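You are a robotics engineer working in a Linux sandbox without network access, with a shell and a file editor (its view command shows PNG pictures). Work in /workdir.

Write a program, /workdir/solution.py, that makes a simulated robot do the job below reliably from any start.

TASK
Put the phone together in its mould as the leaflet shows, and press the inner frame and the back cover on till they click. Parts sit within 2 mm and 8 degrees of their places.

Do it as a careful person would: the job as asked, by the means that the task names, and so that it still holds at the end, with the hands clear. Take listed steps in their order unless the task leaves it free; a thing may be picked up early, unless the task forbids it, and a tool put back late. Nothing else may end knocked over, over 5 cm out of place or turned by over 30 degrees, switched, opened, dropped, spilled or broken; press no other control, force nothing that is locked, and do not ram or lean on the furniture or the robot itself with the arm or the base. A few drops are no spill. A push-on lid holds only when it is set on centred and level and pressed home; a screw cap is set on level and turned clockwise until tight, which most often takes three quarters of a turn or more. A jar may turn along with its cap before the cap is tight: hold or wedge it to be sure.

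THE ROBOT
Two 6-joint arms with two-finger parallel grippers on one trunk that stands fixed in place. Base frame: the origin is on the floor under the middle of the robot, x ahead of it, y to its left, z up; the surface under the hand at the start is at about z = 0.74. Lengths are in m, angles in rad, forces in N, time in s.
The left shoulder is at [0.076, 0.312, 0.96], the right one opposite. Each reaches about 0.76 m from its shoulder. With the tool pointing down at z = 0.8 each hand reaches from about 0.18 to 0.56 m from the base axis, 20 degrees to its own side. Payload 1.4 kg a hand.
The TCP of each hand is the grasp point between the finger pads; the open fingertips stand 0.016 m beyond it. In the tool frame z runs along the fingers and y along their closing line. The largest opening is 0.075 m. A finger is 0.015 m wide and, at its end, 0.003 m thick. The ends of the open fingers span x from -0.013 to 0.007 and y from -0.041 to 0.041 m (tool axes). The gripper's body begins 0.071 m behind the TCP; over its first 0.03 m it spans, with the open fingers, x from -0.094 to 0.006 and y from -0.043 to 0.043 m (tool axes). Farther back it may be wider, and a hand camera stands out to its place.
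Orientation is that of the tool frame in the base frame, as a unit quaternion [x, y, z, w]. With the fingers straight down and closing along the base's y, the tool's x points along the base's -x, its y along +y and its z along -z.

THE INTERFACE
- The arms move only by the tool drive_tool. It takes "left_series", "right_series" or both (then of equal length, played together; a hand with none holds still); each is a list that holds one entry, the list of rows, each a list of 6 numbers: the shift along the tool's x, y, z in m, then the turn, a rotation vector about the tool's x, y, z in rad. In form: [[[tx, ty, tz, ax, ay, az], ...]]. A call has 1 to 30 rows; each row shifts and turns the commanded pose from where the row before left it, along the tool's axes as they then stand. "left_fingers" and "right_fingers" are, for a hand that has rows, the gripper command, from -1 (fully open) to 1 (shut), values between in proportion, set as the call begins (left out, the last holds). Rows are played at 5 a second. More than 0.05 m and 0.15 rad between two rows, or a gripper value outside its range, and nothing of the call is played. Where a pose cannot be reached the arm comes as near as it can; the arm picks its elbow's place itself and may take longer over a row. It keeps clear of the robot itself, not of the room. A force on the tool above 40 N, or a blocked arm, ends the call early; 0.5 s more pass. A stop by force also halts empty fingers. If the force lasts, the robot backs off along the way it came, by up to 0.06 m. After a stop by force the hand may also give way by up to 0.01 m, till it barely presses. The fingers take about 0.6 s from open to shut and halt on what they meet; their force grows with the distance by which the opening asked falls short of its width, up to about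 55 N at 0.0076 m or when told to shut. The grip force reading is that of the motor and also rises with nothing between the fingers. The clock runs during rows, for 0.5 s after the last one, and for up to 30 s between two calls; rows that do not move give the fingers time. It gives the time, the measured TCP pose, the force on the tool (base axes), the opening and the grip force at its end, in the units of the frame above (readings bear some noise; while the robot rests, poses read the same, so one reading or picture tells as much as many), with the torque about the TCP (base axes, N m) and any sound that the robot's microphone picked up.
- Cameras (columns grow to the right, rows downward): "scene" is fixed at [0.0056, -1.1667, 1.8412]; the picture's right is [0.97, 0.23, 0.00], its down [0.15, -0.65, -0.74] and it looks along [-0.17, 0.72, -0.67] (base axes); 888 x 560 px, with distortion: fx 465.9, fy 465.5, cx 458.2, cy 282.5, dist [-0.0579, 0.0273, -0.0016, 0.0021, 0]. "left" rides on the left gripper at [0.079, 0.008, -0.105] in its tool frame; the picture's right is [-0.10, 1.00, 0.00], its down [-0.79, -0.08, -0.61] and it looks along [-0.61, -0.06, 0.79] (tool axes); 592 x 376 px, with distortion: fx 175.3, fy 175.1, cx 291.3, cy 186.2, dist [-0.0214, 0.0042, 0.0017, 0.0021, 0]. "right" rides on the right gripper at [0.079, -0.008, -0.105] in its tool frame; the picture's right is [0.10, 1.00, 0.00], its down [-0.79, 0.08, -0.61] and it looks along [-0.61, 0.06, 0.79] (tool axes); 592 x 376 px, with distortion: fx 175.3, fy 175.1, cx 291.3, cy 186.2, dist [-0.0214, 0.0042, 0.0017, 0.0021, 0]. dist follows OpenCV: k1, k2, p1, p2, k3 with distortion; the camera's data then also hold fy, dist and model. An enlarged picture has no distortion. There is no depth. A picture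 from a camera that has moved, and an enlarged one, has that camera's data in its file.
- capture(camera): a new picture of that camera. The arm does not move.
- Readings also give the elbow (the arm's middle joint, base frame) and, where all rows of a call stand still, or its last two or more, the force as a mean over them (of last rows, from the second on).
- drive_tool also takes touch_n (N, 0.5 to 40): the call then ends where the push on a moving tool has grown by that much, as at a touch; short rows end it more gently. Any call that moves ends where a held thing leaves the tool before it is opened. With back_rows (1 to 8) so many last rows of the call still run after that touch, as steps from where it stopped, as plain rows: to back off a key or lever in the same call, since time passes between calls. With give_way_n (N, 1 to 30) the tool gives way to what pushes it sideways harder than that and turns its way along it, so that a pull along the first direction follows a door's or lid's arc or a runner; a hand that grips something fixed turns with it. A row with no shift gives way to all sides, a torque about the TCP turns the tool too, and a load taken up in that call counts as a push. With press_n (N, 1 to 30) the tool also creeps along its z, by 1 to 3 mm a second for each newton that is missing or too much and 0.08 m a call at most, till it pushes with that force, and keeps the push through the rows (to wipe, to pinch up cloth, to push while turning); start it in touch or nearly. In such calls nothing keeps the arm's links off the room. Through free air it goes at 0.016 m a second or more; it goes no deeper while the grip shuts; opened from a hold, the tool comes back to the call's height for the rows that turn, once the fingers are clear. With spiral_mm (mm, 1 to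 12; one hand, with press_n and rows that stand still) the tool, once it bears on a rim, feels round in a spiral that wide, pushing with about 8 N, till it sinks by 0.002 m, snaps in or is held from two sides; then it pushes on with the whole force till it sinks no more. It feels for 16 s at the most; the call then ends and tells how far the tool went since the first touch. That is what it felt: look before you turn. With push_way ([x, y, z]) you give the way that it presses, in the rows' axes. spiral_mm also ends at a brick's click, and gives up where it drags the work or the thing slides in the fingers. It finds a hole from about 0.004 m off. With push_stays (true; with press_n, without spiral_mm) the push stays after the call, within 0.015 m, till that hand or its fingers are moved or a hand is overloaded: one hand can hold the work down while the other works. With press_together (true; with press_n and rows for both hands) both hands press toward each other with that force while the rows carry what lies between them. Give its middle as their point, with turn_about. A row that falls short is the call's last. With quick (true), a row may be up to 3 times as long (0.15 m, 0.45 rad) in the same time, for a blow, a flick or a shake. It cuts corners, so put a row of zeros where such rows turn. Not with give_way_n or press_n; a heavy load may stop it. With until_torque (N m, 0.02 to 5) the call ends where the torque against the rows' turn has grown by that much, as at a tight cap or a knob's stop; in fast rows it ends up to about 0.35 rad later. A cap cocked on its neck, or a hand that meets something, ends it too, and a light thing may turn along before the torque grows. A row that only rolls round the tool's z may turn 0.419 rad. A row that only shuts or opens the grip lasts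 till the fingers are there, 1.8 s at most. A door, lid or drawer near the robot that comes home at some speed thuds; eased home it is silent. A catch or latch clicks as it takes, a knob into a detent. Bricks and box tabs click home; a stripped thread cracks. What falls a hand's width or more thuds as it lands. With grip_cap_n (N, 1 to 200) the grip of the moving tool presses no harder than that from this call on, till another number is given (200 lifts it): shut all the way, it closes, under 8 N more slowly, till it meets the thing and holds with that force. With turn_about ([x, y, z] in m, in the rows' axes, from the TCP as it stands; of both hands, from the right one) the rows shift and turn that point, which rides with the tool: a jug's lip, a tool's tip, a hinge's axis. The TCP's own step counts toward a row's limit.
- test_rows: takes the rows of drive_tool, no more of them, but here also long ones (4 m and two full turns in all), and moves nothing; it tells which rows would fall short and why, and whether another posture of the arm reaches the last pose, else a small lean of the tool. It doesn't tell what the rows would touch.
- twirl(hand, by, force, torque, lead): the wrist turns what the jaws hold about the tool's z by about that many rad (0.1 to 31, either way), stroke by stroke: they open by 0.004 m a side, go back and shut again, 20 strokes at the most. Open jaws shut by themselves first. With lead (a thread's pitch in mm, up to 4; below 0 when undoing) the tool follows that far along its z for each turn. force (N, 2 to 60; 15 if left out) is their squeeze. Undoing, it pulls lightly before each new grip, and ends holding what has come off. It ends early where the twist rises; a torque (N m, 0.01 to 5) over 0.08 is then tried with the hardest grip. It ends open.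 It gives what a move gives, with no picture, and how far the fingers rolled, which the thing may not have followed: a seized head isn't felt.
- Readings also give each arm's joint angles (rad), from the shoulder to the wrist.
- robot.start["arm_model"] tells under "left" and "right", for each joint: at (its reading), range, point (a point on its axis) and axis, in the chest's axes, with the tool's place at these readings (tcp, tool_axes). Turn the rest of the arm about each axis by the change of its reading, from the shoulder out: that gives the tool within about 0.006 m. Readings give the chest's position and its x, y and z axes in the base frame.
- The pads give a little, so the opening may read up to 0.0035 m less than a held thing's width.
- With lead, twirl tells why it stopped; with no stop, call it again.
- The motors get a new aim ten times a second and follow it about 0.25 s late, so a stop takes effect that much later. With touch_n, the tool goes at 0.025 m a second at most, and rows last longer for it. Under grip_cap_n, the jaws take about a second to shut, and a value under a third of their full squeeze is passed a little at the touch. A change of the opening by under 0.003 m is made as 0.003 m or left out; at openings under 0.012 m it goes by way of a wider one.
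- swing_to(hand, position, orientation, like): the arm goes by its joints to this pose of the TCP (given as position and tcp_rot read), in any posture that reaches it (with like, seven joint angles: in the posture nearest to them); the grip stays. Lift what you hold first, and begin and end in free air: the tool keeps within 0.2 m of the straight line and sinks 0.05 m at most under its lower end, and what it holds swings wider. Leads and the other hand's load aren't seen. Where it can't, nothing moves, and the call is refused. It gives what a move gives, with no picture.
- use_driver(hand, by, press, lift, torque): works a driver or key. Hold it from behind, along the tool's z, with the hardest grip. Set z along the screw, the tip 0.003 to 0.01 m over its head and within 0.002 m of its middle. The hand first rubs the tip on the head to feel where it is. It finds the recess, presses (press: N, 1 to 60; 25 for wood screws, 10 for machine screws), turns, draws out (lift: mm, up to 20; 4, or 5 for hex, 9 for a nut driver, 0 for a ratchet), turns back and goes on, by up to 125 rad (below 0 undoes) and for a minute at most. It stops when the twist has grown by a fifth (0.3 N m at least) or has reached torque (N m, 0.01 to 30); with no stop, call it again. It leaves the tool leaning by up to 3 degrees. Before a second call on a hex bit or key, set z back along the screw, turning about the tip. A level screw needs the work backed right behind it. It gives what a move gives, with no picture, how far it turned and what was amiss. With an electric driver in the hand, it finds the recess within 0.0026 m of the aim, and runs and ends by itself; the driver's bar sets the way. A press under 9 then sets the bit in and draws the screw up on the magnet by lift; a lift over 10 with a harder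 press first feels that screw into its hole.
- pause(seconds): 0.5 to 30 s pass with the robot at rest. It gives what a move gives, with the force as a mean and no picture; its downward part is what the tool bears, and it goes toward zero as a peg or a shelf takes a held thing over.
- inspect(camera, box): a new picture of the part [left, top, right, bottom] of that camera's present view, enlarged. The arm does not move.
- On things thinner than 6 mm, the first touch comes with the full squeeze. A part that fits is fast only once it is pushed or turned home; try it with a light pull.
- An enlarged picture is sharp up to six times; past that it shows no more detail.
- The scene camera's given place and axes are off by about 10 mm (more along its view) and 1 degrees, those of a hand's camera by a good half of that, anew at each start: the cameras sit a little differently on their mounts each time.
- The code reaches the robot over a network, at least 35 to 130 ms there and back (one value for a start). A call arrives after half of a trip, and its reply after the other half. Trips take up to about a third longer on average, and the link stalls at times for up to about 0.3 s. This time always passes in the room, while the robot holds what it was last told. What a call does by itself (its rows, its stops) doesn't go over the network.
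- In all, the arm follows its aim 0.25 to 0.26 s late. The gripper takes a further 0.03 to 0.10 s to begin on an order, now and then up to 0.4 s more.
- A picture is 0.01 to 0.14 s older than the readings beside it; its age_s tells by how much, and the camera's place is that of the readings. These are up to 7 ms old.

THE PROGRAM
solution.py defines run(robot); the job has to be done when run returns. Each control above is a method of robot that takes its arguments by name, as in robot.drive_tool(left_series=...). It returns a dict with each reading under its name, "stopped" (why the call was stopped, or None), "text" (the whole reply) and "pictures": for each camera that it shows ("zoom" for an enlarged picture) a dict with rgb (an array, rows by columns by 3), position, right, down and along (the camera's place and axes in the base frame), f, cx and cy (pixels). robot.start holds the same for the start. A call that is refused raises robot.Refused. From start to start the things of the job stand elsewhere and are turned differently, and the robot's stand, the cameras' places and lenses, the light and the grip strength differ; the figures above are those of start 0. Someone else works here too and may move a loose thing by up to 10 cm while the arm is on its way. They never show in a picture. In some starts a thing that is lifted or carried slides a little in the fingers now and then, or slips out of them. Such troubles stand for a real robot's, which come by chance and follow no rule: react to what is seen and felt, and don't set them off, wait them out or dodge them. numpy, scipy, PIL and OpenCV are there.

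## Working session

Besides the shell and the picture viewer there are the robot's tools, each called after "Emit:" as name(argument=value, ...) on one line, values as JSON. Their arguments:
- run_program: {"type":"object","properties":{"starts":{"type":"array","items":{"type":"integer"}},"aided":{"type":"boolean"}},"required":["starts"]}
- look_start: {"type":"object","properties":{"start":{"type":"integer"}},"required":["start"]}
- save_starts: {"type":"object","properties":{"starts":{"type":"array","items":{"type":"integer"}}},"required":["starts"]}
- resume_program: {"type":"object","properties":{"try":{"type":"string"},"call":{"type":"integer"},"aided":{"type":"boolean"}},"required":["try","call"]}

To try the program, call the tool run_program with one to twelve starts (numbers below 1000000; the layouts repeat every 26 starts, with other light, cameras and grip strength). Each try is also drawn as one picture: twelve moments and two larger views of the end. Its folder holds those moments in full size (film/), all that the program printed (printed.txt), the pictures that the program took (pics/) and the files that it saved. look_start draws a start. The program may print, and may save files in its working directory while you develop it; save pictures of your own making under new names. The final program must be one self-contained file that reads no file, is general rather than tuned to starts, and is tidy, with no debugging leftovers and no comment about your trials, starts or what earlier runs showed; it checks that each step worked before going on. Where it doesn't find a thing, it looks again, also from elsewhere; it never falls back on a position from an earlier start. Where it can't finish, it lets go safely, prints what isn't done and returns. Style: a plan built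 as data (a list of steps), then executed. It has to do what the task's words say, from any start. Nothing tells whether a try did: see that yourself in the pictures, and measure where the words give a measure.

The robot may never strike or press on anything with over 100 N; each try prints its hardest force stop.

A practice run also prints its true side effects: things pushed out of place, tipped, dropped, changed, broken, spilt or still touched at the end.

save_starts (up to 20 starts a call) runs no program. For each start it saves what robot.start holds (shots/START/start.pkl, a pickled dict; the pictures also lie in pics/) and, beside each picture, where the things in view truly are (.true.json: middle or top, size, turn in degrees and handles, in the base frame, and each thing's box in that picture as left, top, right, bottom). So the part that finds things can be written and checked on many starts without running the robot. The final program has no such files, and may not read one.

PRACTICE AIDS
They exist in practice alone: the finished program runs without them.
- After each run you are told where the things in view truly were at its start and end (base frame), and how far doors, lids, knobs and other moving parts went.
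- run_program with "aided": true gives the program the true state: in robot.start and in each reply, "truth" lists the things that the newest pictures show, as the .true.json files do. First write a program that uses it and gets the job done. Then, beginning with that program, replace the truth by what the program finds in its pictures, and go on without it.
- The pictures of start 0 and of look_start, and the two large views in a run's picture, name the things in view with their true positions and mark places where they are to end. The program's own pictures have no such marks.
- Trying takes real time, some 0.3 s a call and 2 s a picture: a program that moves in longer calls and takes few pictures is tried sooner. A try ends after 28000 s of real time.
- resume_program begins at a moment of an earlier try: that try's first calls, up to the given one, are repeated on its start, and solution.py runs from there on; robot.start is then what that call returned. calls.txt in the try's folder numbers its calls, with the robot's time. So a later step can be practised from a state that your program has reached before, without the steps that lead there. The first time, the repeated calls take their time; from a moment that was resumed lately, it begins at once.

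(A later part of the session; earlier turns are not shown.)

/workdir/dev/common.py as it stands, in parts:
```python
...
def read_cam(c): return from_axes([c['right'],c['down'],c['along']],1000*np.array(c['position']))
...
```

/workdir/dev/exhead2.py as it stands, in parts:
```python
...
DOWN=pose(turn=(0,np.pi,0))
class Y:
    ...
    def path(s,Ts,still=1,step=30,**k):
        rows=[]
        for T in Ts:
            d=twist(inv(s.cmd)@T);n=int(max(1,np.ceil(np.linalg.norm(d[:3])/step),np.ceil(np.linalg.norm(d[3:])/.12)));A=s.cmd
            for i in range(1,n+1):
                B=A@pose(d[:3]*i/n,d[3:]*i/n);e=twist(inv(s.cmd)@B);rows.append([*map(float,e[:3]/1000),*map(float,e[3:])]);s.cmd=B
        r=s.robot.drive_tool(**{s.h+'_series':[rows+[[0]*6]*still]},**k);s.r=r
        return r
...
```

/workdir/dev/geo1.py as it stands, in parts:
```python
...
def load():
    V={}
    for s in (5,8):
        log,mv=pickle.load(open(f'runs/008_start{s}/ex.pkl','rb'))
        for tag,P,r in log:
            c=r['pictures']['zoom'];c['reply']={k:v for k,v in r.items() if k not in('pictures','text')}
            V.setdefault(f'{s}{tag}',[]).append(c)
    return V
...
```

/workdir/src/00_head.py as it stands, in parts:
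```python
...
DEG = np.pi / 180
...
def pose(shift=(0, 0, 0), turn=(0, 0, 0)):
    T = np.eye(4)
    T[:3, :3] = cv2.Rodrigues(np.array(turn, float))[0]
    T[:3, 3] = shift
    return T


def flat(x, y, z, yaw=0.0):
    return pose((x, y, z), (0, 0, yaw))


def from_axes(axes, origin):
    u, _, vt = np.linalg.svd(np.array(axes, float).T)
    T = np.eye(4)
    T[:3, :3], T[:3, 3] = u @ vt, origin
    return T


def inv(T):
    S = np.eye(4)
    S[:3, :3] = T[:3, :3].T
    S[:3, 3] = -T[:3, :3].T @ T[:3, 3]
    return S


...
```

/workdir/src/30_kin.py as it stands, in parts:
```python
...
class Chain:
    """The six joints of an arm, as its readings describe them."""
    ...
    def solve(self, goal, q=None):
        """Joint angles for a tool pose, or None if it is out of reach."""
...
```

```bash
cd /workdir; cat src/20_models.py src/30_kin.py dev/common.py dev/exhead2.py dev/mont.py; cat dev/t2.py
```

```text
# ---------------------------------------------------------------- the phone

FLOOR, RIB_TOP, RIM_TOP, GUIDE_TOP, MAT, PEDESTAL = 2.0, 3.8, 4.5, 10.0, -10.0, -3.0
PLAY = 0.3

# Middle and size of the part that each pocket takes, and the sides on which its rib stands free.
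POCKETS = {
    "logic board": (45, -11, 30, 39, "NE"), "charging board": (-59, 16.5, 24, 28, "S"),
    "large camera": (63.5, 21, 15, 15, "SW"), "small camera": (45, 21, 11, 11, "NSEW"),
    "earpiece": (67.5, -21, 8.5, 15, "N"), "selfie camera": (67.5, -3.5, 8, 8, "NS"),
    "motor": (-59, -4.7, 10, 10, "EW"), "loudspeaker": (-59, -21.5, 24, 19, "N"),
    "battery": (-8, 0, 70, 56, ""),
}
CORNERS = list(itertools.product((-1, 1), repeat=2))
GUIDES = [solid for a, b in CORNERS for solid in (block(69 * a, 37.3 * b, 24.6, 6, 0, GUIDE_TOP),
                                                  block(78.3 * a, 28.8 * b, 6, 23, 0, GUIDE_TOP))]


def mould_edges():
    wall = [(0, 0), (0, GUIDE_TOP)]
    found = [rect(0, 0, 184, 102, [(-0.87, -0.2), (-0.1, -0.97)], WARM, trim=8, step=2.5)]
    for a, b in CORNERS:
        found += [line((58 * a, 40.3 * b), (79 * a, 40.3 * b), (0, b), wall, DARK, 2),
                  line((81.3 * a, 18.5 * b), (81.3 * a, 38 * b), (a, 0), wall, DARK, 2),
                  line((56.7 * a, 37.3 * b), (56.7 * a, 39.5 * b), (-a, 0), wall, DARK, 1),
                  line((78.3 * a, 17.4 * b), (80.5 * a, 17.4 * b), (0, -b), wall, DARK, 1)]
    return join(found)


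def chassis_edges():
    found = [rect(-8, 16 * side, 60, 9, [(0, FLOOR + 0.05)], BRIGHT, step=2) for side in (-1, 1)]
    found.append(rect(0, 0, 150, 68, [(0, 0), (0, RIM_TOP - 0.8), (-0.7, RIM_TOP - 0.1)], DARK, trim=20, step=2.5))
    for x, y, w, h, free_sides in POCKETS.values():
        w, h, step = w + 2 * PLAY, h + 2 * PLAY, 1.2 + w / 40
        found.append(rect(x, y, w, h, [(0, FLOOR), (0, FLOOR + 1.3), (-0.6, RIB_TOP)], DARK, 1.2, step, hole=True))
        if free_sides:
            found.append(rect(x, y, w, h, [(1, FLOOR), (1, RIB_TOP)], DARK, 0.5, step, free_sides))
    return join(found)


MOULD, CHASSIS = mould_edges(), chassis_edges()


# ---------------------------------------------------------------- kinematics

class Chain:
    """The six joints of an arm, as its readings describe them."""
    JOINTS = [0, 1, 3, 4, 5, 6]

    def __init__(self, start, side):
        model = start["arm_model"][side]
        chest = pose(1000 * np.array(start["chest position"]))
        self.zero = np.array(model["at"])[self.JOINTS]
        self.low, self.high = np.array(model["range"])[self.JOINTS].T
        self.points = carry(chest, 1000 * np.array(model["point"])[self.JOINTS])
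        self.axes = unit(np.array(model["axis"])[self.JOINTS])
        self.tool = chest @ from_axes(model["tool_axes"], 1000 * np.array(model["tcp"]))

    def links(self, q):
        T, frames = np.eye(4), []
        for point, axis, angle in zip(self.points, self.axes, q - self.zero):
            step = pose(turn=axis * angle)
            step[:3, 3] = point - step[:3, :3] @ point
            T = T @ step
            frames.append(T)
        return np.array(frames)

    def forward(self, q):
        return self.links(q)[-1] @ self.tool

    def with_slopes(self, q):
        """The tool's pose, and its shift and turn (base axes) for each joint."""
        frames = self.links(q)
        T = frames[-1] @ self.tool
        axes = np.einsum("nij,nj->ni", frames[:, :3, :3], self.axes)
        points = np.einsum("nij,nj->ni", frames[:, :3, :3], self.points) + frames[:, :3, 3]
        return T, np.r_[np.cross(axes, T[:3, 3] - points).T, axes.T]

    def guess(self, T):
        """A posture with the elbow up from which to solve for T."""
        out = T[:2, 3] - self.points[0, :2]
        bearing, way = np.arctan2(out[1], out[0]), np.sign(self.axes[0, 2])
        return np.array([bearing * way, 0.9, 1.2, 1.0, np.pi / 2, wrap(bearing - yaw_of(T) - np.pi) * way])

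    def solve(self, goal, q=None):
        """Joint angles for a tool pose, or None if it is out of reach."""
        q = self.guess(goal) if q is None else np.array(q, float)
        weights = np.array([1, 1, 1, 200, 200, 200])
        for _ in range(25):
            T, slopes = self.with_slopes(q)
            turn = cv2.Rodrigues(goal[:3, :3] @ T[:3, :3].T)[0].ravel()
            miss = np.r_[goal[:3, 3] - T[:3, 3], turn] * weights
            if np.abs(miss).max() < 0.005:
                return q
            slopes = slopes * weights[:, None]
            step = np.linalg.solve(slopes.T @ slopes + np.eye(6), slopes.T @ miss)
            q = q + step / max(1, np.abs(step).max() / 0.4)
        return None

    def room(self, q):
        """How far (rad) a posture is from the joints' ends and from a stretched elbow."""
        return -1.0 if q is None else min((q - self.low).min(), (self.high - q).min(), q[2] - 0.3)

import glob,pickle,sys,time
import numpy as np
np.set_printoptions(precision=2,suppress=True,linewidth=220)
def source(upto=99): return ''.join(open(f).read() for f in sorted(glob.glob('/workdir/src/*.py')) if int(f.split('/')[-1][:2])<=upto)
exec(compile(source(),'src','exec'),globals())
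def read_cam(c): return from_axes([c['right'],c['down'],c['along']],1000*np.array(c['position']))
def loadex(path,pre=''):
    V={}
    log,mv=pickle.load(open(path,'rb'))
    for tag,P,r in log:
        c=r['pictures']['zoom'];c['reply']={k:v for k,v in r.items() if k not in('pictures','text')}
        V.setdefault(pre+tag,[]).append(c)
    return V
def draw(p,model,T,solids=(),col=(255,0,0),im=None,k=2):
    if im is None: im=cv2.resize(p.rgb.astype(np.uint8),None,fx=k,fy=k,interpolation=cv2.INTER_CUBIC)
    P=carry(T,model.seen_from(inv(T)[:3,3]));P=P[~hidden(P,np.zeros(3),solids)&p.shows(P)]
    for u in p.project(P):
        cv2.circle(im,tuple(np.rint(((u+.5)*k-.5)*16).astype(int).tolist()),14,col,-1,cv2.LINE_AA,4)
    return im
def sheet(ims,out,cols=3):
    h=max(i.shape[0] for i in ims);w=max(i.shape[1] for i in ims);W=np.zeros((h*((len(ims)+cols-1)//cols),w*cols,3),np.uint8)
    for k,i in enumerate(ims): W[k//cols*h:k//cols*h+i.shape[0],k%cols*w:k%cols*w+i.shape[1]]=np.nan_to_num(i).clip(0,255)
    cv2.imwrite(out,W[...,::-1])

import pickle
np.set_printoptions(precision=2,suppress=True,linewidth=200)
def read_cam(c): return from_axes([c['right'],c['down'],c['along']],1000*np.array(c['position']))
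def read_tool(r,h):
    T=pose(1000*np.array(r[h+'_position']));T[:3,:3]=Rotation.from_quat(r[h+'_tcp_rot']).as_matrix();return T
DOWN=pose(turn=(0,np.pi,0))
class Y:
    def __init__(s,robot,h):
        s.robot=robot;s.h=h;s.ch=Chain(robot.start,h);s.cmd=read_tool(robot.start,h);s.log=[];s.pic=robot.start['pictures'][h]
        s.mount=inv(s.cmd)@read_cam(s.pic)
    def path(s,Ts,still=1,step=30,**k):
        rows=[]
        for T in Ts:
            d=twist(inv(s.cmd)@T);n=int(max(1,np.ceil(np.linalg.norm(d[:3])/step),np.ceil(np.linalg.norm(d[3:])/.12)));A=s.cmd
            for i in range(1,n+1):
                B=A@pose(d[:3]*i/n,d[3:]*i/n);e=twist(inv(s.cmd)@B);rows.append([*map(float,e[:3]/1000),*map(float,e[3:])]);s.cmd=B
        r=s.robot.drive_tool(**{s.h+'_series':[rows+[[0]*6]*still]},**k);s.r=r
        return r
    def zoom(s,P,z):
        c=s.pic;d=carry(inv(read_tool(s.r,s.h)@s.mount),P)
        u=c['cx']+c['f']*d[0]/d[2];v=c['cy']+c['f']*d[1]/d[2]
        w,hh=296/z,188/z;u=np.clip(u,w,592-w);v=np.clip(v,hh,376-hh)
        return s.robot.inspect(camera=s.h,box=[int(u-w),int(v-hh),int(u+w),int(v+hh)])['pictures']['zoom']
import sys
from PIL import Image
def mont(files,out,cols=2,scale=1):
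    ims=[Image.open(f).convert('RGB') for f in files]
    w=max(i.width for i in ims);h=max(i.height for i in ims)
    W=Image.new('RGB',(w*cols,h*((len(ims)+cols-1)//cols)))
    for k,i in enumerate(ims): W.paste(i,((k%cols)*w,(k//cols)*h))
    if scale!=1: W=W.resize((int(W.width*scale),int(W.height*scale)),Image.LANCZOS)
    W.save(out)
if __name__=='__main__': mont(sys.argv[3:],sys.argv[1],int(sys.argv[2]))
from common import *
from scipy.optimize import least_squares
V={**loadex('runs/008_start5/ex.pkl','5'),**loadex('runs/008_start8/ex.pkl','8')}
TM=flat(393,-15,753,-np.pi/2)
P=pickle.load(open('dev/poses3.pkl','rb'))
good='5r1 5r2 5r3 5r4 5r5 5l14 5l15 5l16 8r1 8r2 8r3 8r4 8r5 8l14 8l15 8l16 5r11 5r12 5r13 5l18 5l20 5l21 5l22 5l23 5l24 8r8 8l20 8l24'.split()
def read_tool(r,h):
    T=pose(1000*np.array(r[h+'_position']));T[:3,:3]=Rotation.from_quat(r[h+'_tcp_rot']).as_matrix();return T
out={}
for s in '58':
  st=pickle.load(open(f'shots/{s}/start.pkl','rb'))
  for h in('right','left'):
    ch=Chain(st,h);tags=[t for t in V if t[:2]==s+h[0]]
    D={};mount=inv(ch.tool)@read_cam(st['pictures'][h]);print(np.round(mount,4).tolist())
    for t in tags:
        c=V[t][0];Tt=read_cam(c)@inv(mount);q=ch.solve(Tt);D[t]=(q,read_cam(c),Tt)
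    def pred(x,t):
        q,Tc,_=D[t];T,J=ch.with_slopes(q);lever=J[2]/400
        d=x[:6].copy();d[1:5]+=x[12:16]*lever[1:5]
        return ch.forward(q+d)@inv(T)@Tc@pose(x[6:9],x[9:12])
    sig=np.r_[[.02]*5,.08,[4]*3,[.01]*3,[.02]*4,[10,10,3,.02]]
    G=lambda x:TM@flat(*x[16:20])
    for it in range(3):
        use=[t for t in tags if t in good]
        def res(x): return np.concatenate([twist(P[t]@inv(G(x))@pred(x,t))*[2,2,2,400,400,400] for t in use]+[x/sig])
        x=least_squares(res,np.zeros(20),x_scale=sig,loss='soft_l1').x
        for t in tags:
            pics=[Picture(c) for c in V[t]];T=inv(pred(x,t))@G(x)
            T=search(pics,MOULD,T,[],4,0,1.0)
            f=fit(pics,MOULD,T,[],[3,3,3,.01,.01,.01],(2,1))
            f=fit(pics,MOULD+CHASSIS,f.T,[],[30,30,20,.05,.05,.2],(0.8,.5,.4));P[t]=f.T
            if f.share>0.6 and t not in good: good.append(t)
            if it==2: print(t,round(f.share,2),twist(P[t]@inv(G(x))@pred(x,t))*[1,1,1,57,57,57],D[t][0])
    print(x[:6]*57,x[6:9],x[9:12]*57,x[12:16]*57,x[16:])
    out[s+h[0]]=x
pickle.dump(P,open('dev/poses4.pkl','wb'))
```

View /workdir/start0/pics/000_scene.png

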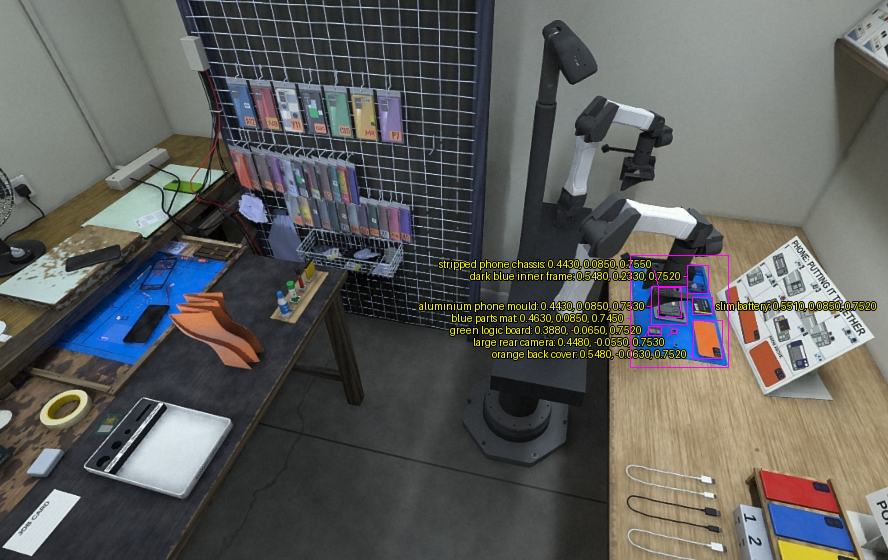

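```bash
cd /workdir; cat solution.py | tail -60; ls pics; ls runs/008_start5 runs/008_start5/pics | head -30; cat shots/5/pics/*right*.true.json | head -60
```

```text
    def guess(self, T):
        """A posture with the elbow up from which to solve for T."""
        out = T[:2, 3] - self.points[0, :2]
        bearing, way = np.arctan2(out[1], out[0]), np.sign(self.axes[0, 2])
        return np.array([bearing * way, 0.9, 1.2, 1.0, np.pi / 2, wrap(bearing - yaw_of(T) - np.pi) * way])

    def solve(self, goal, q=None):
        """Joint angles for a tool pose, or None if it is out of reach."""
        q = self.guess(goal) if q is None else np.array(q, float)
        weights = np.array([1, 1, 1, 200, 200, 200])
        for _ in range(25):
            T, slopes = self.with_slopes(q)
            turn = cv2.Rodrigues(goal[:3, :3] @ T[:3, :3].T)[0].ravel()
            miss = np.r_[goal[:3, 3] - T[:3, 3], turn] * weights
            if np.abs(miss).max() < 0.005:
                return q
            slopes = slopes * weights[:, None]
            step = np.linalg.solve(slopes.T @ slopes + np.eye(6), slopes.T @ miss)
            q = q + step / max(1, np.abs(step).max() / 0.4)
        return None

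    def room(self, q):
        """How far (rad) a posture is from the joints' ends and from a stretched elbow."""
        return -1.0 if q is None else min((q - self.low).min(), (self.high - q).min(), q[2] - 0.3)


import pickle
np.set_printoptions(precision=2,suppress=True,linewidth=200)
def read_cam(c): return from_axes([c['right'],c['down'],c['along']],1000*np.array(c['position']))
def read_tool(r,h):
    T=pose(1000*np.array(r[h+'_position']));T[:3,:3]=Rotation.from_quat(r[h+'_tcp_rot']).as_matrix();return T
DOWN=pose(turn=(0,np.pi,0))
class Y:
    def __init__(s,robot,h):
        s.robot=robot;s.h=h;s.ch=Chain(robot.start,h);s.cmd=read_tool(robot.start,h);s.log=[];s.pic=robot.start['pictures'][h]
        s.mount=inv(s.cmd)@read_cam(s.pic)
    def path(s,Ts,still=1,step=30,**k):
        rows=[]
        for T in Ts:
            d=twist(inv(s.cmd)@T);n=int(max(1,np.ceil(np.linalg.norm(d[:3])/step),np.ceil(np.linalg.norm(d[3:])/.12)));A=s.cmd
            for i in range(1,n+1):
                B=A@pose(d[:3]*i/n,d[3:]*i/n);e=twist(inv(s.cmd)@B);rows.append([*map(float,e[:3]/1000),*map(float,e[3:])]);s.cmd=B
        r=s.robot.drive_tool(**{s.h+'_series':[rows+[[0]*6]*still]},**k);s.r=r
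        return r
    def zoom(s,P,z):
        c=s.pic;d=carry(inv(read_tool(s.r,s.h)@s.mount),P)
        u=c['cx']+c['f']*d[0]/d[2];v=c['cy']+c['f']*d[1]/d[2]
        w,hh=296/z,188/z;u=np.clip(u,w,592-w);v=np.clip(v,hh,376-hh)
        return s.robot.inspect(camera=s.h,box=[int(u-w),int(v-hh),int(u+w),int(v+hh)])['pictures']['zoom']
def run(robot):
    y=Y(robot,'right');M=np.array([393,-15,755.])
    T=flat(425,-15,825)@DOWN
    y.path([T],still=3);q0=y.ch.solve(T);log=[]
    for j in range(6):
        for d in [1,2,1.6,1.2,.8,.4,0,-.5,-1,-2,-1.6,-1.2,-.8,-.4,0,.5,1]:
            q=q0.copy();q[j]+=d*DEG*(1 if j<3 else 1.5)
            r=y.path([y.ch.forward(q)],still=2)
            log.append((j,q,{k:v for k,v in r.items() if k not in('text','pictures')},y.zoom(M,2.2)))
        y.path([T])
    pickle.dump(log,open('ex.pkl','wb'))
runs/008_start5:
calls.txt
ex.pkl
film
film.png
pics
printed.txt
solution.py

runs/008_start5/pics:
000_left.json
000_left.png
000_right.json
000_right.png
000_scene.json
000_scene.png
005_right.json
005_right.png
006_zoom.json
006_zoom.png
007_zoom.json
007_zoom.png
008_zoom.json
008_zoom.png
010_right.json
010_right.png
011_zoom.json
011_zoom.png
012_zoom.json
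012_zoom.png
{"time_s": 0.0, "things": [{"name": "green logic board", "centre": [0.338, -0.165, 0.752], "size": [0.03, 0.039, 0.004], "yaw": -87.0, "tilt": 0, "foot_top_z": [0.75, 0.754], "box": [291, 94, 310, 120]}, {"name": "yellow charging board", "centre": [0.338, 0.125, 0.752], "size": [0.024, 0.028, 0.004], "yaw": -94.0, "tilt": 0, "foot_top_z": [0.75, 0.754], "box": [455, 94, 479, 112]}, {"name": "large rear camera", "centre": [0.398, -0.155, 0.753], "size": [0.015, 0.015, 0.006], "yaw": -84.0, "tilt": 0, "foot_top_z": [0.75, 0.755], "box": [301, 136, 311, 145]}, {"name": "small rear camera", "centre": [0.398, -0.215, 0.753], "size": [0.011, 0.011, 0.005], "yaw": -92.0, "tilt": 0, "foot_top_z": [0.75, 0.755], "box": [271, 139, 277, 144]}, {"name": "tiny selfie camera", "centre": [0.353, -0.22, 0.752], "size": [0.008, 0.008, 0.004], "yaw": -87.0, "tilt": 0, "foot_top_z": [0.75, 0.754], "box": [267, 115, 272, 120]}, {"name": "earpiece", "centre": [0.313, -0.22, 0.752], "size": [0.008, 0.015, 0.004], "yaw": -94.0, "tilt": 0, "foot_top_z": [0.75, 0.754], "box": [265, 87, 270, 97]}, {"name": "loudspeaker", "centre": [0.338, 0.185, 0.752], "size": [0.024, 0.019, 0.004], "yaw": -84.0, "tilt": 0, "foot_top_z": [0.75, 0.754], "box": [489, 96, 510, 110]}, {"name": "vibration motor", "centre": [0.398, 0.125, 0.752], "size": [0.01, 0.01, 0.004], "yaw": -92.0, "tilt": 0, "foot_top_z": [0.75, 0.754], "box": [446, 134, 452, 139]}, {"name": "slim battery", "centre": [0.501, -0.015, 0.752], "size": [0.07, 0.056, 0.004], "yaw": -87.0, "tilt": 0, "foot_top_z": [0.75, 0.754], "box": [349, 170, 385, 193]}, {"name": "dark blue inner frame", "centre": [0.498, 0.133, 0.752], "size": [0.15, 0.068, 0.004], "yaw": -90.0, "tilt": 0, "foot_top_z": [0.75, 0.754], "box": [393, 164, 469, 191]},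 {"name": "orange back cover", "centre": [0.498, -0.163, 0.752], "size": [0.15, 0.068, 0.003], "yaw": -90.0, "tilt": 0, "foot_top_z": [0.75, 0.753], "box": [266, 169, 336, 195]}, {"name": "stripped phone chassis", "centre": [0.393, -0.015, 0.755], "size": [0.15, 0.068, 0.005], "yaw": -90.0, "tilt": 0, "foot_top_z": [0.753, 0.758], "box": [339, 116, 426, 155]}, {"name": "aluminium phone mould", "centre": [0.393, -0.015, 0.753], "size": [0.184, 0.102, 0.02], "yaw": -90.0, "tilt": 0, "foot_top_z": [0.743, 0.763], "box": [328, 105, 438, 162]}, {"name": "blue parts mat", "centre": [0.413, -0.015, 0.745], "size": [0.48, 0.27, 0.01], "yaw": -90.0, "tilt": 0, "foot_top_z": [0.74, 0.75], "box": [243, 59, 542, 199]}, {"name": "phone leaflet", "centre": [0.673, 0.044, 0.873], "size": [0.42, 0.193, 0.265], "yaw": -91.0, "tilt": 0, "foot_top_z": [0.74, 1.005], "box": [298, 200, 520, 355]}]}
```

```bash
cd /workdir; cat dev/t3.py; cat runs/009_start5/calls.txt | head -8; cat > dev/t4.py <<'E'
from common import *
log=pickle.load(open('runs/009_start5/ex.pkl','rb'))
st=pickle.load(open('shots/5/start.pkl','rb'));ch=Chain(st,'right')
def read_tool(r,h):
    T=pose(1000*np.array(r[h+'_position']));T[:3,:3]=Rotation.from_quat(r[h+'_tcp_rot']).as_matrix();return T
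print(log[0][2].keys())
M=np.mean([inv(read_tool(r,'right'))@read_cam(c) for j,q,r,c in log],0);M=from_axes(M[:3,:3].T,M[:3,3])
q0=log[0][1].copy();q0[0]-=DEG
for j,q,r,c in log[:70]:
    T=read_cam(c)@inv(M);qq=ch.solve(T,q)
    print(j,round((q-q0)[j]/DEG,1),(qq-q0)/DEG,(np.array(r['right_joint angles'])[ch.JOINTS]-q0)/DEG,np.array(r['right_position'])*1000,T[:3,3])
E
python3 dev/t4.py
```

```text
from common import *
log=pickle.load(open('runs/009_start5/ex.pkl','rb'))
st=pickle.load(open('shots/5/start.pkl','rb'));ch=Chain(st,'right')
def read_tool(r,h):
    T=pose(1000*np.array(r[h+'_position']));T[:3,:3]=Rotation.from_quat(r[h+'_tcp_rot']).as_matrix();return T
ms=np.array([twist(inv(read_tool(r,'right'))@read_cam(c)) for j,q,r,c in log]);print(ms.mean(0),ms.std(0)*[1,1,1,57,57,57]);m=ms.mean(0);mount=pose(m[:3],m[3:]);print(np.round(mount,4).tolist())
TM=flat(393,-15,753,-np.pi/2)
corr=None;q00=None
for j,q,r,c in log:
    pics=[Picture(c)];Tr=read_cam(c)
    T=inv(Tr)@TM
    if corr is None:
        T=search(pics,MOULD,T,[],20,8*DEG,2.0);T=fit(pics,MOULD,T,[],[30,30,20,.05,.05,.2],(5,3,1.5)).T
    else: T=fit(pics,MOULD,inv(corr)@T,[],[5,5,5,.02,.02,.02],(4,2,1)).T
    f=fit(pics,MOULD+CHASSIS,T,[],[30,30,20,.05,.05,.2],(0.8,.5,.4))
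    corr=inv(Tr)@TM@inv(f.T)
    qr=ch.solve(Tr@inv(mount),q);qt=ch.solve(TM@inv(f.T)@inv(mount),q)
    if q00 is None: q00=q.copy();q00[0]-=DEG;d0=qt-qr
    print(j,round(f.share,2),'cmd %5.2f'%((q-q00)[j]/DEG),'read-cmd',(qr-q)/DEG,'true-read',(qt-qr-d0)/DEG)
1 2.8 s drive_tool
2 3.9 s drive_tool
3 4.0 s inspect
4 5.2 s drive_tool
5 5.3 s inspect
6 6.6 s drive_tool
7 6.7 s inspect
8 7.8 s drive_tool
dict_keys(['stopped', 'time_s', 'left_position', 'left_tcp_rot', 'left_force', 'left_mean force', 'left_moment', 'left_grip_width', 'left_gripper_force', 'left_joint angles', 'left_elbow', 'right_position', 'right_tcp_rot', 'right_force', 'right_mean force', 'right_moment', 'right_grip_width', 'right_gripper_force', 'right_joint angles', 'right_elbow', "right joints allow a turn about the tool's z of", 'chest position', 'chest axes'])
0 1.0 [ 0.78 -0.63  0.31 -0.53 -0.37 -0.19] [ 0.69 -0.63  0.35 -0.5  -0.38 -0.17] [422.2  -8.1 828.7] [422.27  -8.02 828.54]
0 2.0 [ 1.58 -0.52 -0.08 -0.31 -0.45 -0.13] [ 1.61 -0.46 -0.11 -0.21 -0.5  -0.17] [418.4  -2.4 829.2] [418.53  -2.41 829.36]
0 1.6 [ 1.53 -0.47 -0.04 -0.15 -0.39 -0.13] [ 1.5  -0.46 -0.11 -0.04 -0.38 -0.17] [418.1  -3.1 829.3] [418.16  -3.42 828.91]
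0 1.2 [ 1.28 -0.39 -0.24 -0.06 -0.34  0.01] [ 1.21 -0.46 -0.22 -0.04 -0.27  0.  ] [419.5  -4.9 829.1] [419.81  -4.82 829.06]
0 0.8 [ 1.04 -0.51 -0.01 -0.23 -0.38  0.02] [ 1.04 -0.46 -0.22 -0.15 -0.38  0.  ] [420.9  -6.1 829.1] [420.89  -6.24 829.  ]
0 0.4 [ 0.69 -0.5   0.24 -0.35 -0.32  0.02] [ 0.69 -0.46  0.18 -0.33 -0.27  0.  ] [422.4  -8.8 828. ] [422.22  -8.94 827.88]
0 0.0 [ 0.26 -0.45  0.21 -0.25 -0.3  -0.03] [ 0.24 -0.46  0.29 -0.21 -0.27  0.  ] [423.9 -11.9 827.4] [424.11 -12.04 827.63]
0 -0.5 [-0.21 -0.48  0.01 -0.17 -0.31 -0.03] [-0.16 -0.46 -0.11 -0.04 -0.27  0.  ] [426.8 -14.4 828.7] [427.   -14.62 828.72]
0 -1.0 [-0.87 -0.45 -0.01 -0.14 -0.33  0.01] [-0.91 -0.46 -0.11 -0.04 -0.27  0.  ] [430.1 -18.7 828.8] [430.11 -18.82 828.55]
0 -2.0 [-1.84 -0.39 -0.18 -0.04 -0.34 -0.16] [-1.77 -0.35 -0.22 -0.04 -0.27 -0.17] [435.  -25.  828.8] [435.03 -25.1  828.87]
0 -1.6 [-1.65 -0.37 -0.09 -0.11 -0.26 -0.13] [-1.71 -0.35 -0.11 -0.15 -0.27 -0.17] [434.1 -24.  828.3] [434.14 -24.14 828.28]
0 -1.2 [-1.49 -0.37 -0.   -0.02 -0.31 -0.08] [-1.48 -0.35 -0.11  0.08 -0.27 -0.11] [432.8 -23.5 828.1] [432.59 -23.39 828.02]
0 -0.8 [-1.1  -0.32 -0.25  0.02 -0.24 -0.06] [-1.2  -0.35 -0.22  0.08 -0.27 -0.11] [431.6 -20.8 828.7] [431.56 -20.52 828.56]
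0 -0.4 [-0.74 -0.25 -0.46  0.13 -0.26 -0.02] [-0.79 -0.23 -0.45  0.19 -0.27 -0.11] [429.8 -18.  828.9] [430.05 -17.91 828.89]
0 0.0 [-0.4  -0.26 -0.42  0.12 -0.25  0.  ] [-0.39 -0.23 -0.45  0.19 -0.27  0.  ] [428.1 -15.5 828.9] [428.27 -15.81 828.76]
0 0.5 [ 0.16 -0.25 -0.45  0.14 -0.27 -0.02] [ 0.12 -0.23 -0.51  0.19 -0.27 -0.11] [425.7 -12.3 829. ] [425.48 -12.16 828.85]
0 1.0 [ 0.61 -0.33 -0.04  0.09 -0.26  0.01] [ 0.64 -0.23 -0.22  0.19 -0.27  0.  ] [422.1 -10.  828. ] [422.01 -10.2  827.92]
1 1.0 [ 0.17  0.53 -0.31  0.18 -0.28  0.04] [ 0.12  0.57 -0.34  0.19 -0.27  0.  ] [423.4 -13.4 822.4] [423.24 -13.53 822.29]
1 2.0 [ 0.18  0.89 -0.05  0.12 -0.25 -0.01] [ 0.12  0.97 -0.11  0.19 -0.27  0.  ] [421.8 -14.6 818.3] [421.7  -14.69 818.54]
1 1.6 [ 0.16  1.12 -0.18  0.27 -0.26 -0.03] [ 0.12  1.03 -0.11  0.25 -0.27  0.  ] [421.4 -15.2 817.5] [421.3  -15.15 817.33]
1 1.2 [ 0.17  1.01 -0.16  0.1  -0.21  0.02] [ 0.24  1.03 -0.22  0.08 -0.21  0.  ] [422.1 -14.2 817.7] [422.07 -14.58 817.98]
1 0.8 [ 0.16  1.07 -0.47  0.22 -0.22  0.03] [ 0.12  1.03 -0.45  0.19 -0.21  0.  ] [422.8 -14.2 818.5] [422.76 -14.16 818.72]
1 0.4 [ 0.16  1.02 -0.44  0.2  -0.22  0.03] [ 0.12  1.03 -0.45  0.19 -0.21  0.  ] [422.9 -14.1 818.8] [422.82 -14.12 818.97]
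1 0.0 [ 0.14  0.87 -0.09 -0.08 -0.22  0.03] [ 0.12  0.85 -0.11 -0.04 -0.21  0.  ] [422.9 -14.4 818.5] [422.84 -14.37 818.66]
1 -0.5 [ 0.09  0.9  -0.31  0.16 -0.2  -0.01] [ 0.12  0.85 -0.22  0.08 -0.21  0.  ] [423.  -14.7 819.4] [423.1  -14.76 819.43]
1 -1.0 [ 0.1   0.27 -0.22 -0.05 -0.21  0.03] [ 0.12  0.22 -0.22 -0.04 -0.21  0.  ] [424.7 -13.6 823.8] [424.61 -13.49 823.81]
1 -2.0 [ 0.05 -0.48 -0.44  0.1  -0.2  -0.02] [ 0.01 -0.46 -0.51  0.19 -0.21  0.  ] [426.8 -12.4 830.8] [426.64 -12.65 830.51]
1 -1.6 [ 0.05 -0.66 -0.12  0.08 -0.17  0.01] [ 0.01 -0.63 -0.22  0.19 -0.1   0.  ] [425.8 -13.2 830.8] [425.91 -13.26 830.69]
1 -1.2 [ 0.06 -0.63  0.08 -0.   -0.23  0.02] [ 0.01 -0.63  0.07  0.08 -0.21  0.  ] [425.3 -13.5 829.7] [425.22 -13.43 829.67]
1 -0.8 [ 0.09 -0.63 -0.02  0.06 -0.17  0.04] [ 0.01 -0.63 -0.05  0.08 -0.21  0.  ] [425.5 -13.3 830.1] [425.33 -13.26 830.05]
1 -0.4 [ 0.06 -0.61 -0.    0.03 -0.22  0.02] [ 0.01 -0.63 -0.05  0.08 -0.21  0.  ] [425.5 -13.3 829.8] [425.37 -13.31 829.81]
1 0.0 [ 0.09 -0.57  0.11 -0.04 -0.14  0.04] [ 0.12 -0.58  0.07 -0.04 -0.1   0.  ] [425.  -13.6 829.1] [425.15 -13.49 829.07]
1 0.5 [ 0.04 -0.55  0.3  -0.18 -0.18  0.  ] [ 0.01 -0.46  0.18 -0.15 -0.21  0.  ] [425.1 -13.8 827.9] [424.98 -13.93 828.04]
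1 1.0 [ 0.07  0.52 -0.1   0.15 -0.17 -0.  ] [ 0.01  0.45 -0.05  0.19 -0.21  0.  ] [423.2 -15.  821.6] [423.19 -14.95 821.55]
2 1.0 [ 0.04  0.46  0.37  0.15 -0.17 -0.01] [ 0.01  0.45  0.47  0.08 -0.21  0.  ] [421.5 -16.1 820.3] [421.69 -16.3  820.28]
2 2.0 [ 0.11  0.44  2.49  0.02 -0.17  0.03] [ 0.12  0.45  2.59  0.08 -0.21  0.  ] [413.1 -21.6 812.5] [413.45 -21.39 812.72]
2 1.6 [ 0.08  0.38  2.17 -0.11 -0.18  0.02] [ 0.01  0.45  2.07 -0.04 -0.21  0.  ] [415.6 -20.5 814.2] [415.44 -20.24 814.19]
2 1.2 [ 0.07  0.41  1.53 -0.05 -0.17  0.01] [ 0.01  0.45  1.5  -0.04 -0.21  0.  ] [417.8 -18.8 816.2] [417.79 -18.77 816.32]
2 0.8 [ 0.08  0.38  1.37 -0.19 -0.17  0.01] [ 0.01  0.34  1.27 -0.15 -0.21  0.  ] [418.9 -17.9 817.2] [418.88 -17.91 816.99]
2 0.4 [ 0.07  0.4   0.66 -0.13 -0.16  0.02] [ 0.01  0.34  0.7  -0.15 -0.21  0.  ] [421.4 -16.4 819.5] [421.46 -16.19 819.43]
2 0.0 [ 0.08  0.34  0.19 -0.07 -0.14  0.03] [ 0.01  0.34  0.18 -0.04 -0.21  0.  ] [423.2 -14.9 821.6] [423.2  -14.9  821.71]
2 -0.5 [ 0.07  0.34  0.1  -0.14 -0.15  0.01] [ 0.12  0.34  0.07 -0.15 -0.1   0.  ] [423.7 -14.5 822. ] [423.83 -14.62 821.99]
2 -1.0 [ 0.06  0.37 -1.45  0.21 -0.14  0.02] [ 0.01  0.34 -1.42  0.19 -0.1   0.  ] [428.8 -11.5 827.8] [428.59 -11.43 827.82]
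2 -2.0 [ 0.09  0.34 -1.85  0.04 -0.12  0.04] [ 0.12  0.34 -1.94  0.08 -0.1   0.  ] [430.6  -9.7 829.4] [430.6   -9.72 829.48]
2 -1.6 [ 0.02  0.41 -1.79  0.11 -0.18  0.  ] [ 0.01  0.34 -1.71  0.08 -0.21  0.  ] [430.2 -10.4 828.8] [430.25 -10.48 828.79]
2 -1.2 [-0.01  0.35 -1.15 -0.14 -0.16 -0.02] [ 0.01  0.34 -1.14 -0.15 -0.21  0.  ] [428.6 -11.6 826.5] [428.96 -11.78 826.58]
2 -0.8 [-0.01  0.36 -1.14 -0.09 -0.17 -0.02] [ 0.01  0.34 -1.14 -0.15 -0.21  0.  ] [428.4 -11.8 826.5] [428.76 -11.94 826.49]
2 -0.4 [ 0.04  0.33 -0.72 -0.2  -0.12  0.02] [ 0.01  0.34 -0.85 -0.15 -0.1   0.  ] [427.5 -12.6 825.4] [427.39 -12.48 825.08]
2 0.0 [ 0.01  0.34 -0.55  0.23 -0.12  0.02] [ 0.01  0.34 -0.62  0.25 -0.1   0.  ] [425.6 -14.1 824.7] [425.39 -14.16 824.65]
2 0.5 [-0.    0.26  0.78 -0.1  -0.16  0.  ] [ 0.01  0.34  0.58  0.08 -0.21  0.  ] [421.8 -17.  820.2] [421.56 -16.86 820.13]
2 1.0 [ 0.01  0.29  0.96 -0.11 -0.17  0.01] [ 0.01  0.34  0.87 -0.04 -0.21  0.  ] [420.8 -17.2 819.2] [420.74 -17.27 819.18]
3 1.5 [ 0.03  0.37 -0.48  1.14 -0.15  0.  ] [ 0.01  0.34 -0.45  1.05 -0.1   0.  ] [421.7 -16.5 825. ] [421.82 -16.44 824.72]
3 3.0 [ 0.07  0.36 -0.15  2.49 -0.15 -0.01] [ 0.01  0.34 -0.11  2.48 -0.21 -0.11] [415.9 -20.5 824.9] [415.78 -20.25 824.72]
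3 2.4 [ 0.04  0.28 -0.17  2.44 -0.15 -0.  ] [ 0.01  0.34 -0.22  2.48 -0.1   0.  ] [416.4 -20.  825.3] [416.31 -20.13 825.29]
3 1.8 [-0.    0.3  -0.19  2.29 -0.19 -0.02] [ 0.01  0.34 -0.22  2.25 -0.21 -0.11] [417. -20. 825.] [416.99 -19.95 825.12]
3 1.2 [ 0.01  0.3  -0.48  1.98 -0.14 -0.02] [ 0.01  0.34 -0.62  2.08 -0.1   0.  ] [419.3 -18.2 825.9] [419.16 -18.45 825.94]
3 0.6 [ 0.05  0.43 -0.74  1.55 -0.13 -0.01] [ 0.01  0.34 -0.62  1.45 -0.1   0.  ] [421.2 -17.1 825.6] [421.22 -16.76 825.49]
3 0.0 [ 0.    0.31 -0.38  0.79 -0.12  0.01] [ 0.01  0.34 -0.45  0.88 -0.1   0.  ] [422.9 -16.1 824.6] [422.94 -15.98 824.62]
3 -0.8 [ 0.01  0.38 -0.79  0.13 -0.09 -0.  ] [ 0.01  0.34 -0.85  0.19 -0.1   0.  ] [426.7 -13.7 825.1] [426.67 -13.48 825.13]
3 -1.5 [-0.    0.38 -0.77 -0.54 -0.09  0.03] [ 0.01  0.34 -0.85 -0.5  -0.1   0.  ] [429.2 -11.8 824.7] [428.94 -11.94 824.73]
3 -3.0 [-0.02  0.4  -0.76 -2.27 -0.06  0.04] [ 0.01  0.34 -0.74 -2.22 -0.1   0.  ] [434.8  -7.9 823.5] [434.98  -7.99 823.59]
3 -2.4 [-0.05  0.35 -0.36 -2.46 -0.09  0.01] [-0.11  0.34 -0.45 -2.45 -0.1   0.  ] [434.2  -8.4 822.5] [434.32  -8.71 822.37]
3 -1.8 [-0.04  0.33 -0.37 -1.87 -0.08  0.02] [-0.11  0.34 -0.51 -1.82 -0.1   0.  ] [432.2 -10.  822.8] [432.31  -9.99 822.86]
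3 -1.2 [-0.02  0.37 -0.36 -1.43 -0.09  0.  ] [-0.11  0.34 -0.45 -1.41 -0.1   0.  ] [430.8 -11.1 822.7] [430.57 -11.03 822.74]
3 -0.6 [ 0.    0.35 -0.29 -1.22 -0.11  0.03] [ 0.01  0.34 -0.34 -1.24 -0.1   0.  ] [429.5 -11.5 822.5] [429.47 -11.47 822.71]
3 0.0 [-0.03  0.29  0.35 -1.05 -0.11 -0.01] [-0.11  0.34  0.18 -0.9  -0.1   0.  ] [426.9 -13.7 821. ] [426.64 -13.74 820.87]
3 0.8 [-0.03  0.39  0.23 -0.2  -0.13 -0.02] [-0.11  0.34  0.29 -0.21 -0.1   0.  ] [423.8 -15.7 821.1] [423.98 -15.58 821.06]
3 1.5 [-0.03  0.36  0.46  0.62 -0.14  0.  ] [-0.11  0.34  0.47  0.59 -0.1   0.  ] [420.3 -18.2 820.9] [420.34 -18.04 821.07]
4 1.5 [-0.01  0.34 -0.2   0.3   1.2   0.01] [ 0.01  0.34 -0.34  0.36  1.22  0.  ] [426.1 -18.5 822.9] [426.14 -18.57 822.87]
4 3.0 [-0.05  0.36  0.1   0.04  2.4   0.03] [-0.11  0.34  0.07  0.08  2.42  0.  ] [428.  -22.  820.9] [428.   -21.9  820.99]
```

```bash
cd /workdir; cat > dev/ex_a.py <<'E'
import time
def run(robot):
    y=Y(robot,'right');M=np.array([393,-15,755.]);log=[]
    T=flat(400,-100,835)@DOWN;q0=y.ch.solve(T)
    def note(tag,r,q=q0):
        log.append((tag,q,{k:v for k,v in r.items() if k not in('pictures',)},time.time(),{n:{k:v for k,v in c.items() if k!='rgb'} for n,c in r.get('pictures',{}).items()}))
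    note('go',y.path([T],still=1))
    for i in range(12): note('pause',robot.pause(seconds=0.5))
    for i in range(4): note('pause3',robot.pause(seconds=3))
    for i in range(6): note('zero',y.path([],still=1))
    for i in range(6):
        T=flat(0,0.1,0)@T;note('tiny',y.path([T],still=0),y.ch.solve(T));note('pause',robot.pause(seconds=0.5))
    for i in range(8):
        T=flat(0,2,0)@T;note('2mm',y.path([T],still=0),y.ch.solve(T))
        for k in range(3): note('pause',robot.pause(seconds=0.5),y.ch.solve(T))
    for d in [(0,0,0),(1,0,0),(1,0,0),(1,0,0),(0,1,0),(0,1,0),(0,0,-1),(0,0,-1),(0,0,-1),(0,0,10),(20,0,0),(0,0,-10),(0,-20,0)]:
        T=flat(*d)@T
        try: note('swing',robot.swing_to(hand='right',position=list(T[:3,3]/1000),orientation=list(Rotation.from_matrix(T[:3,:3]).as_quat())),y.ch.solve(T))
        except robot.Refused as e: print(e)
        note('pause',robot.pause(seconds=0.5),y.ch.solve(T))
    y.cmd=T
    note('zero',y.path([],still=1),y.ch.solve(T))
    pickle.dump(log,open('ex.pkl','wb'))
E
cat src/00_head.py src/10_edges.py src/20_models.py src/30_kin.py dev/exhead2.py dev/ex_a.py > solution.py
```

```text
(no output)
```

Emit:
run_program(starts=[5])

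```text
start 5: the program ran to its end; ended at 100 s after 94 calls; force stops 0; side effects: none; picture: runs/010_start5/film.png
truly, at the start (base frame, m): green logic board middle [0.338, -0.165, 0.752], turned -87.0 degrees; yellow charging board middle [0.338, 0.125, 0.752], turned -94.0 degrees; large rear camera middle [0.398, -0.155, 0.753], turned -84.0 degrees; small rear camera middle [0.398, -0.215, 0.753], turned -92.0 degrees; tiny selfie camera middle [0.353, -0.22, 0.752], turned -87.0 degrees; earpiece middle [0.313, -0.22, 0.752], turned -94.0 degrees; loudspeaker middle [0.338, 0.185, 0.752], turned -84.0 degrees; vibration motor middle [0.398, 0.125, 0.752], turned -92.0 degrees; slim battery middle [0.501, -0.015, 0.752], turned -87.0 degrees; dark blue inner frame middle [0.498, 0.133, 0.752], turned -90.0 degrees; orange back cover middle [0.498, -0.163, 0.752], turned -90.0 degrees; stripped phone chassis middle [0.393, -0.015, 0.755], turned -90.0 degrees; aluminium phone mould middle [0.393, -0.015, 0.753], turned -90.0 degrees; blue parts mat middle [0.413, -0.015, 0.745], turned -90.0 degrees; phone leaflet middle [0.673, 0.044, 0.873], turned -91.0 degrees
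truly, at the end (base frame, m): green logic board middle [0.338, -0.165, 0.752], turned -87.0 degrees; yellow charging board middle [0.338, 0.125, 0.752], turned -94.0 degrees; large rear camera middle [0.398, -0.155, 0.753], turned -84.0 degrees; small rear camera middle [0.398, -0.215, 0.753], turned -92.0 degrees; tiny selfie camera middle [0.353, -0.22, 0.752], turned -87.0 degrees; earpiece middle [0.313, -0.22, 0.752], turned -94.0 degrees; loudspeaker middle [0.338, 0.185, 0.752], turned -84.0 degrees; vibration motor middle [0.398, 0.125, 0.752], turned -92.0 degrees; slim battery middle [0.501, -0.015, 0.752], turned -87.0 degrees; dark blue inner frame middle [0.498, 0.133, 0.752], turned -90.0 degrees; orange back cover middle [0.498, -0.163, 0.752], turned -90.0 degrees; stripped phone chassis middle [0.393, -0.015, 0.755], turned -90.0 degrees; aluminium phone mould middle [0.393, -0.015, 0.753], turned -90.0 degrees; blue parts mat middle [0.413, -0.015, 0.745], turned -90.0 degrees; phone leaflet middle [0.673, 0.044, 0.873], turned -91.0 degrees
```

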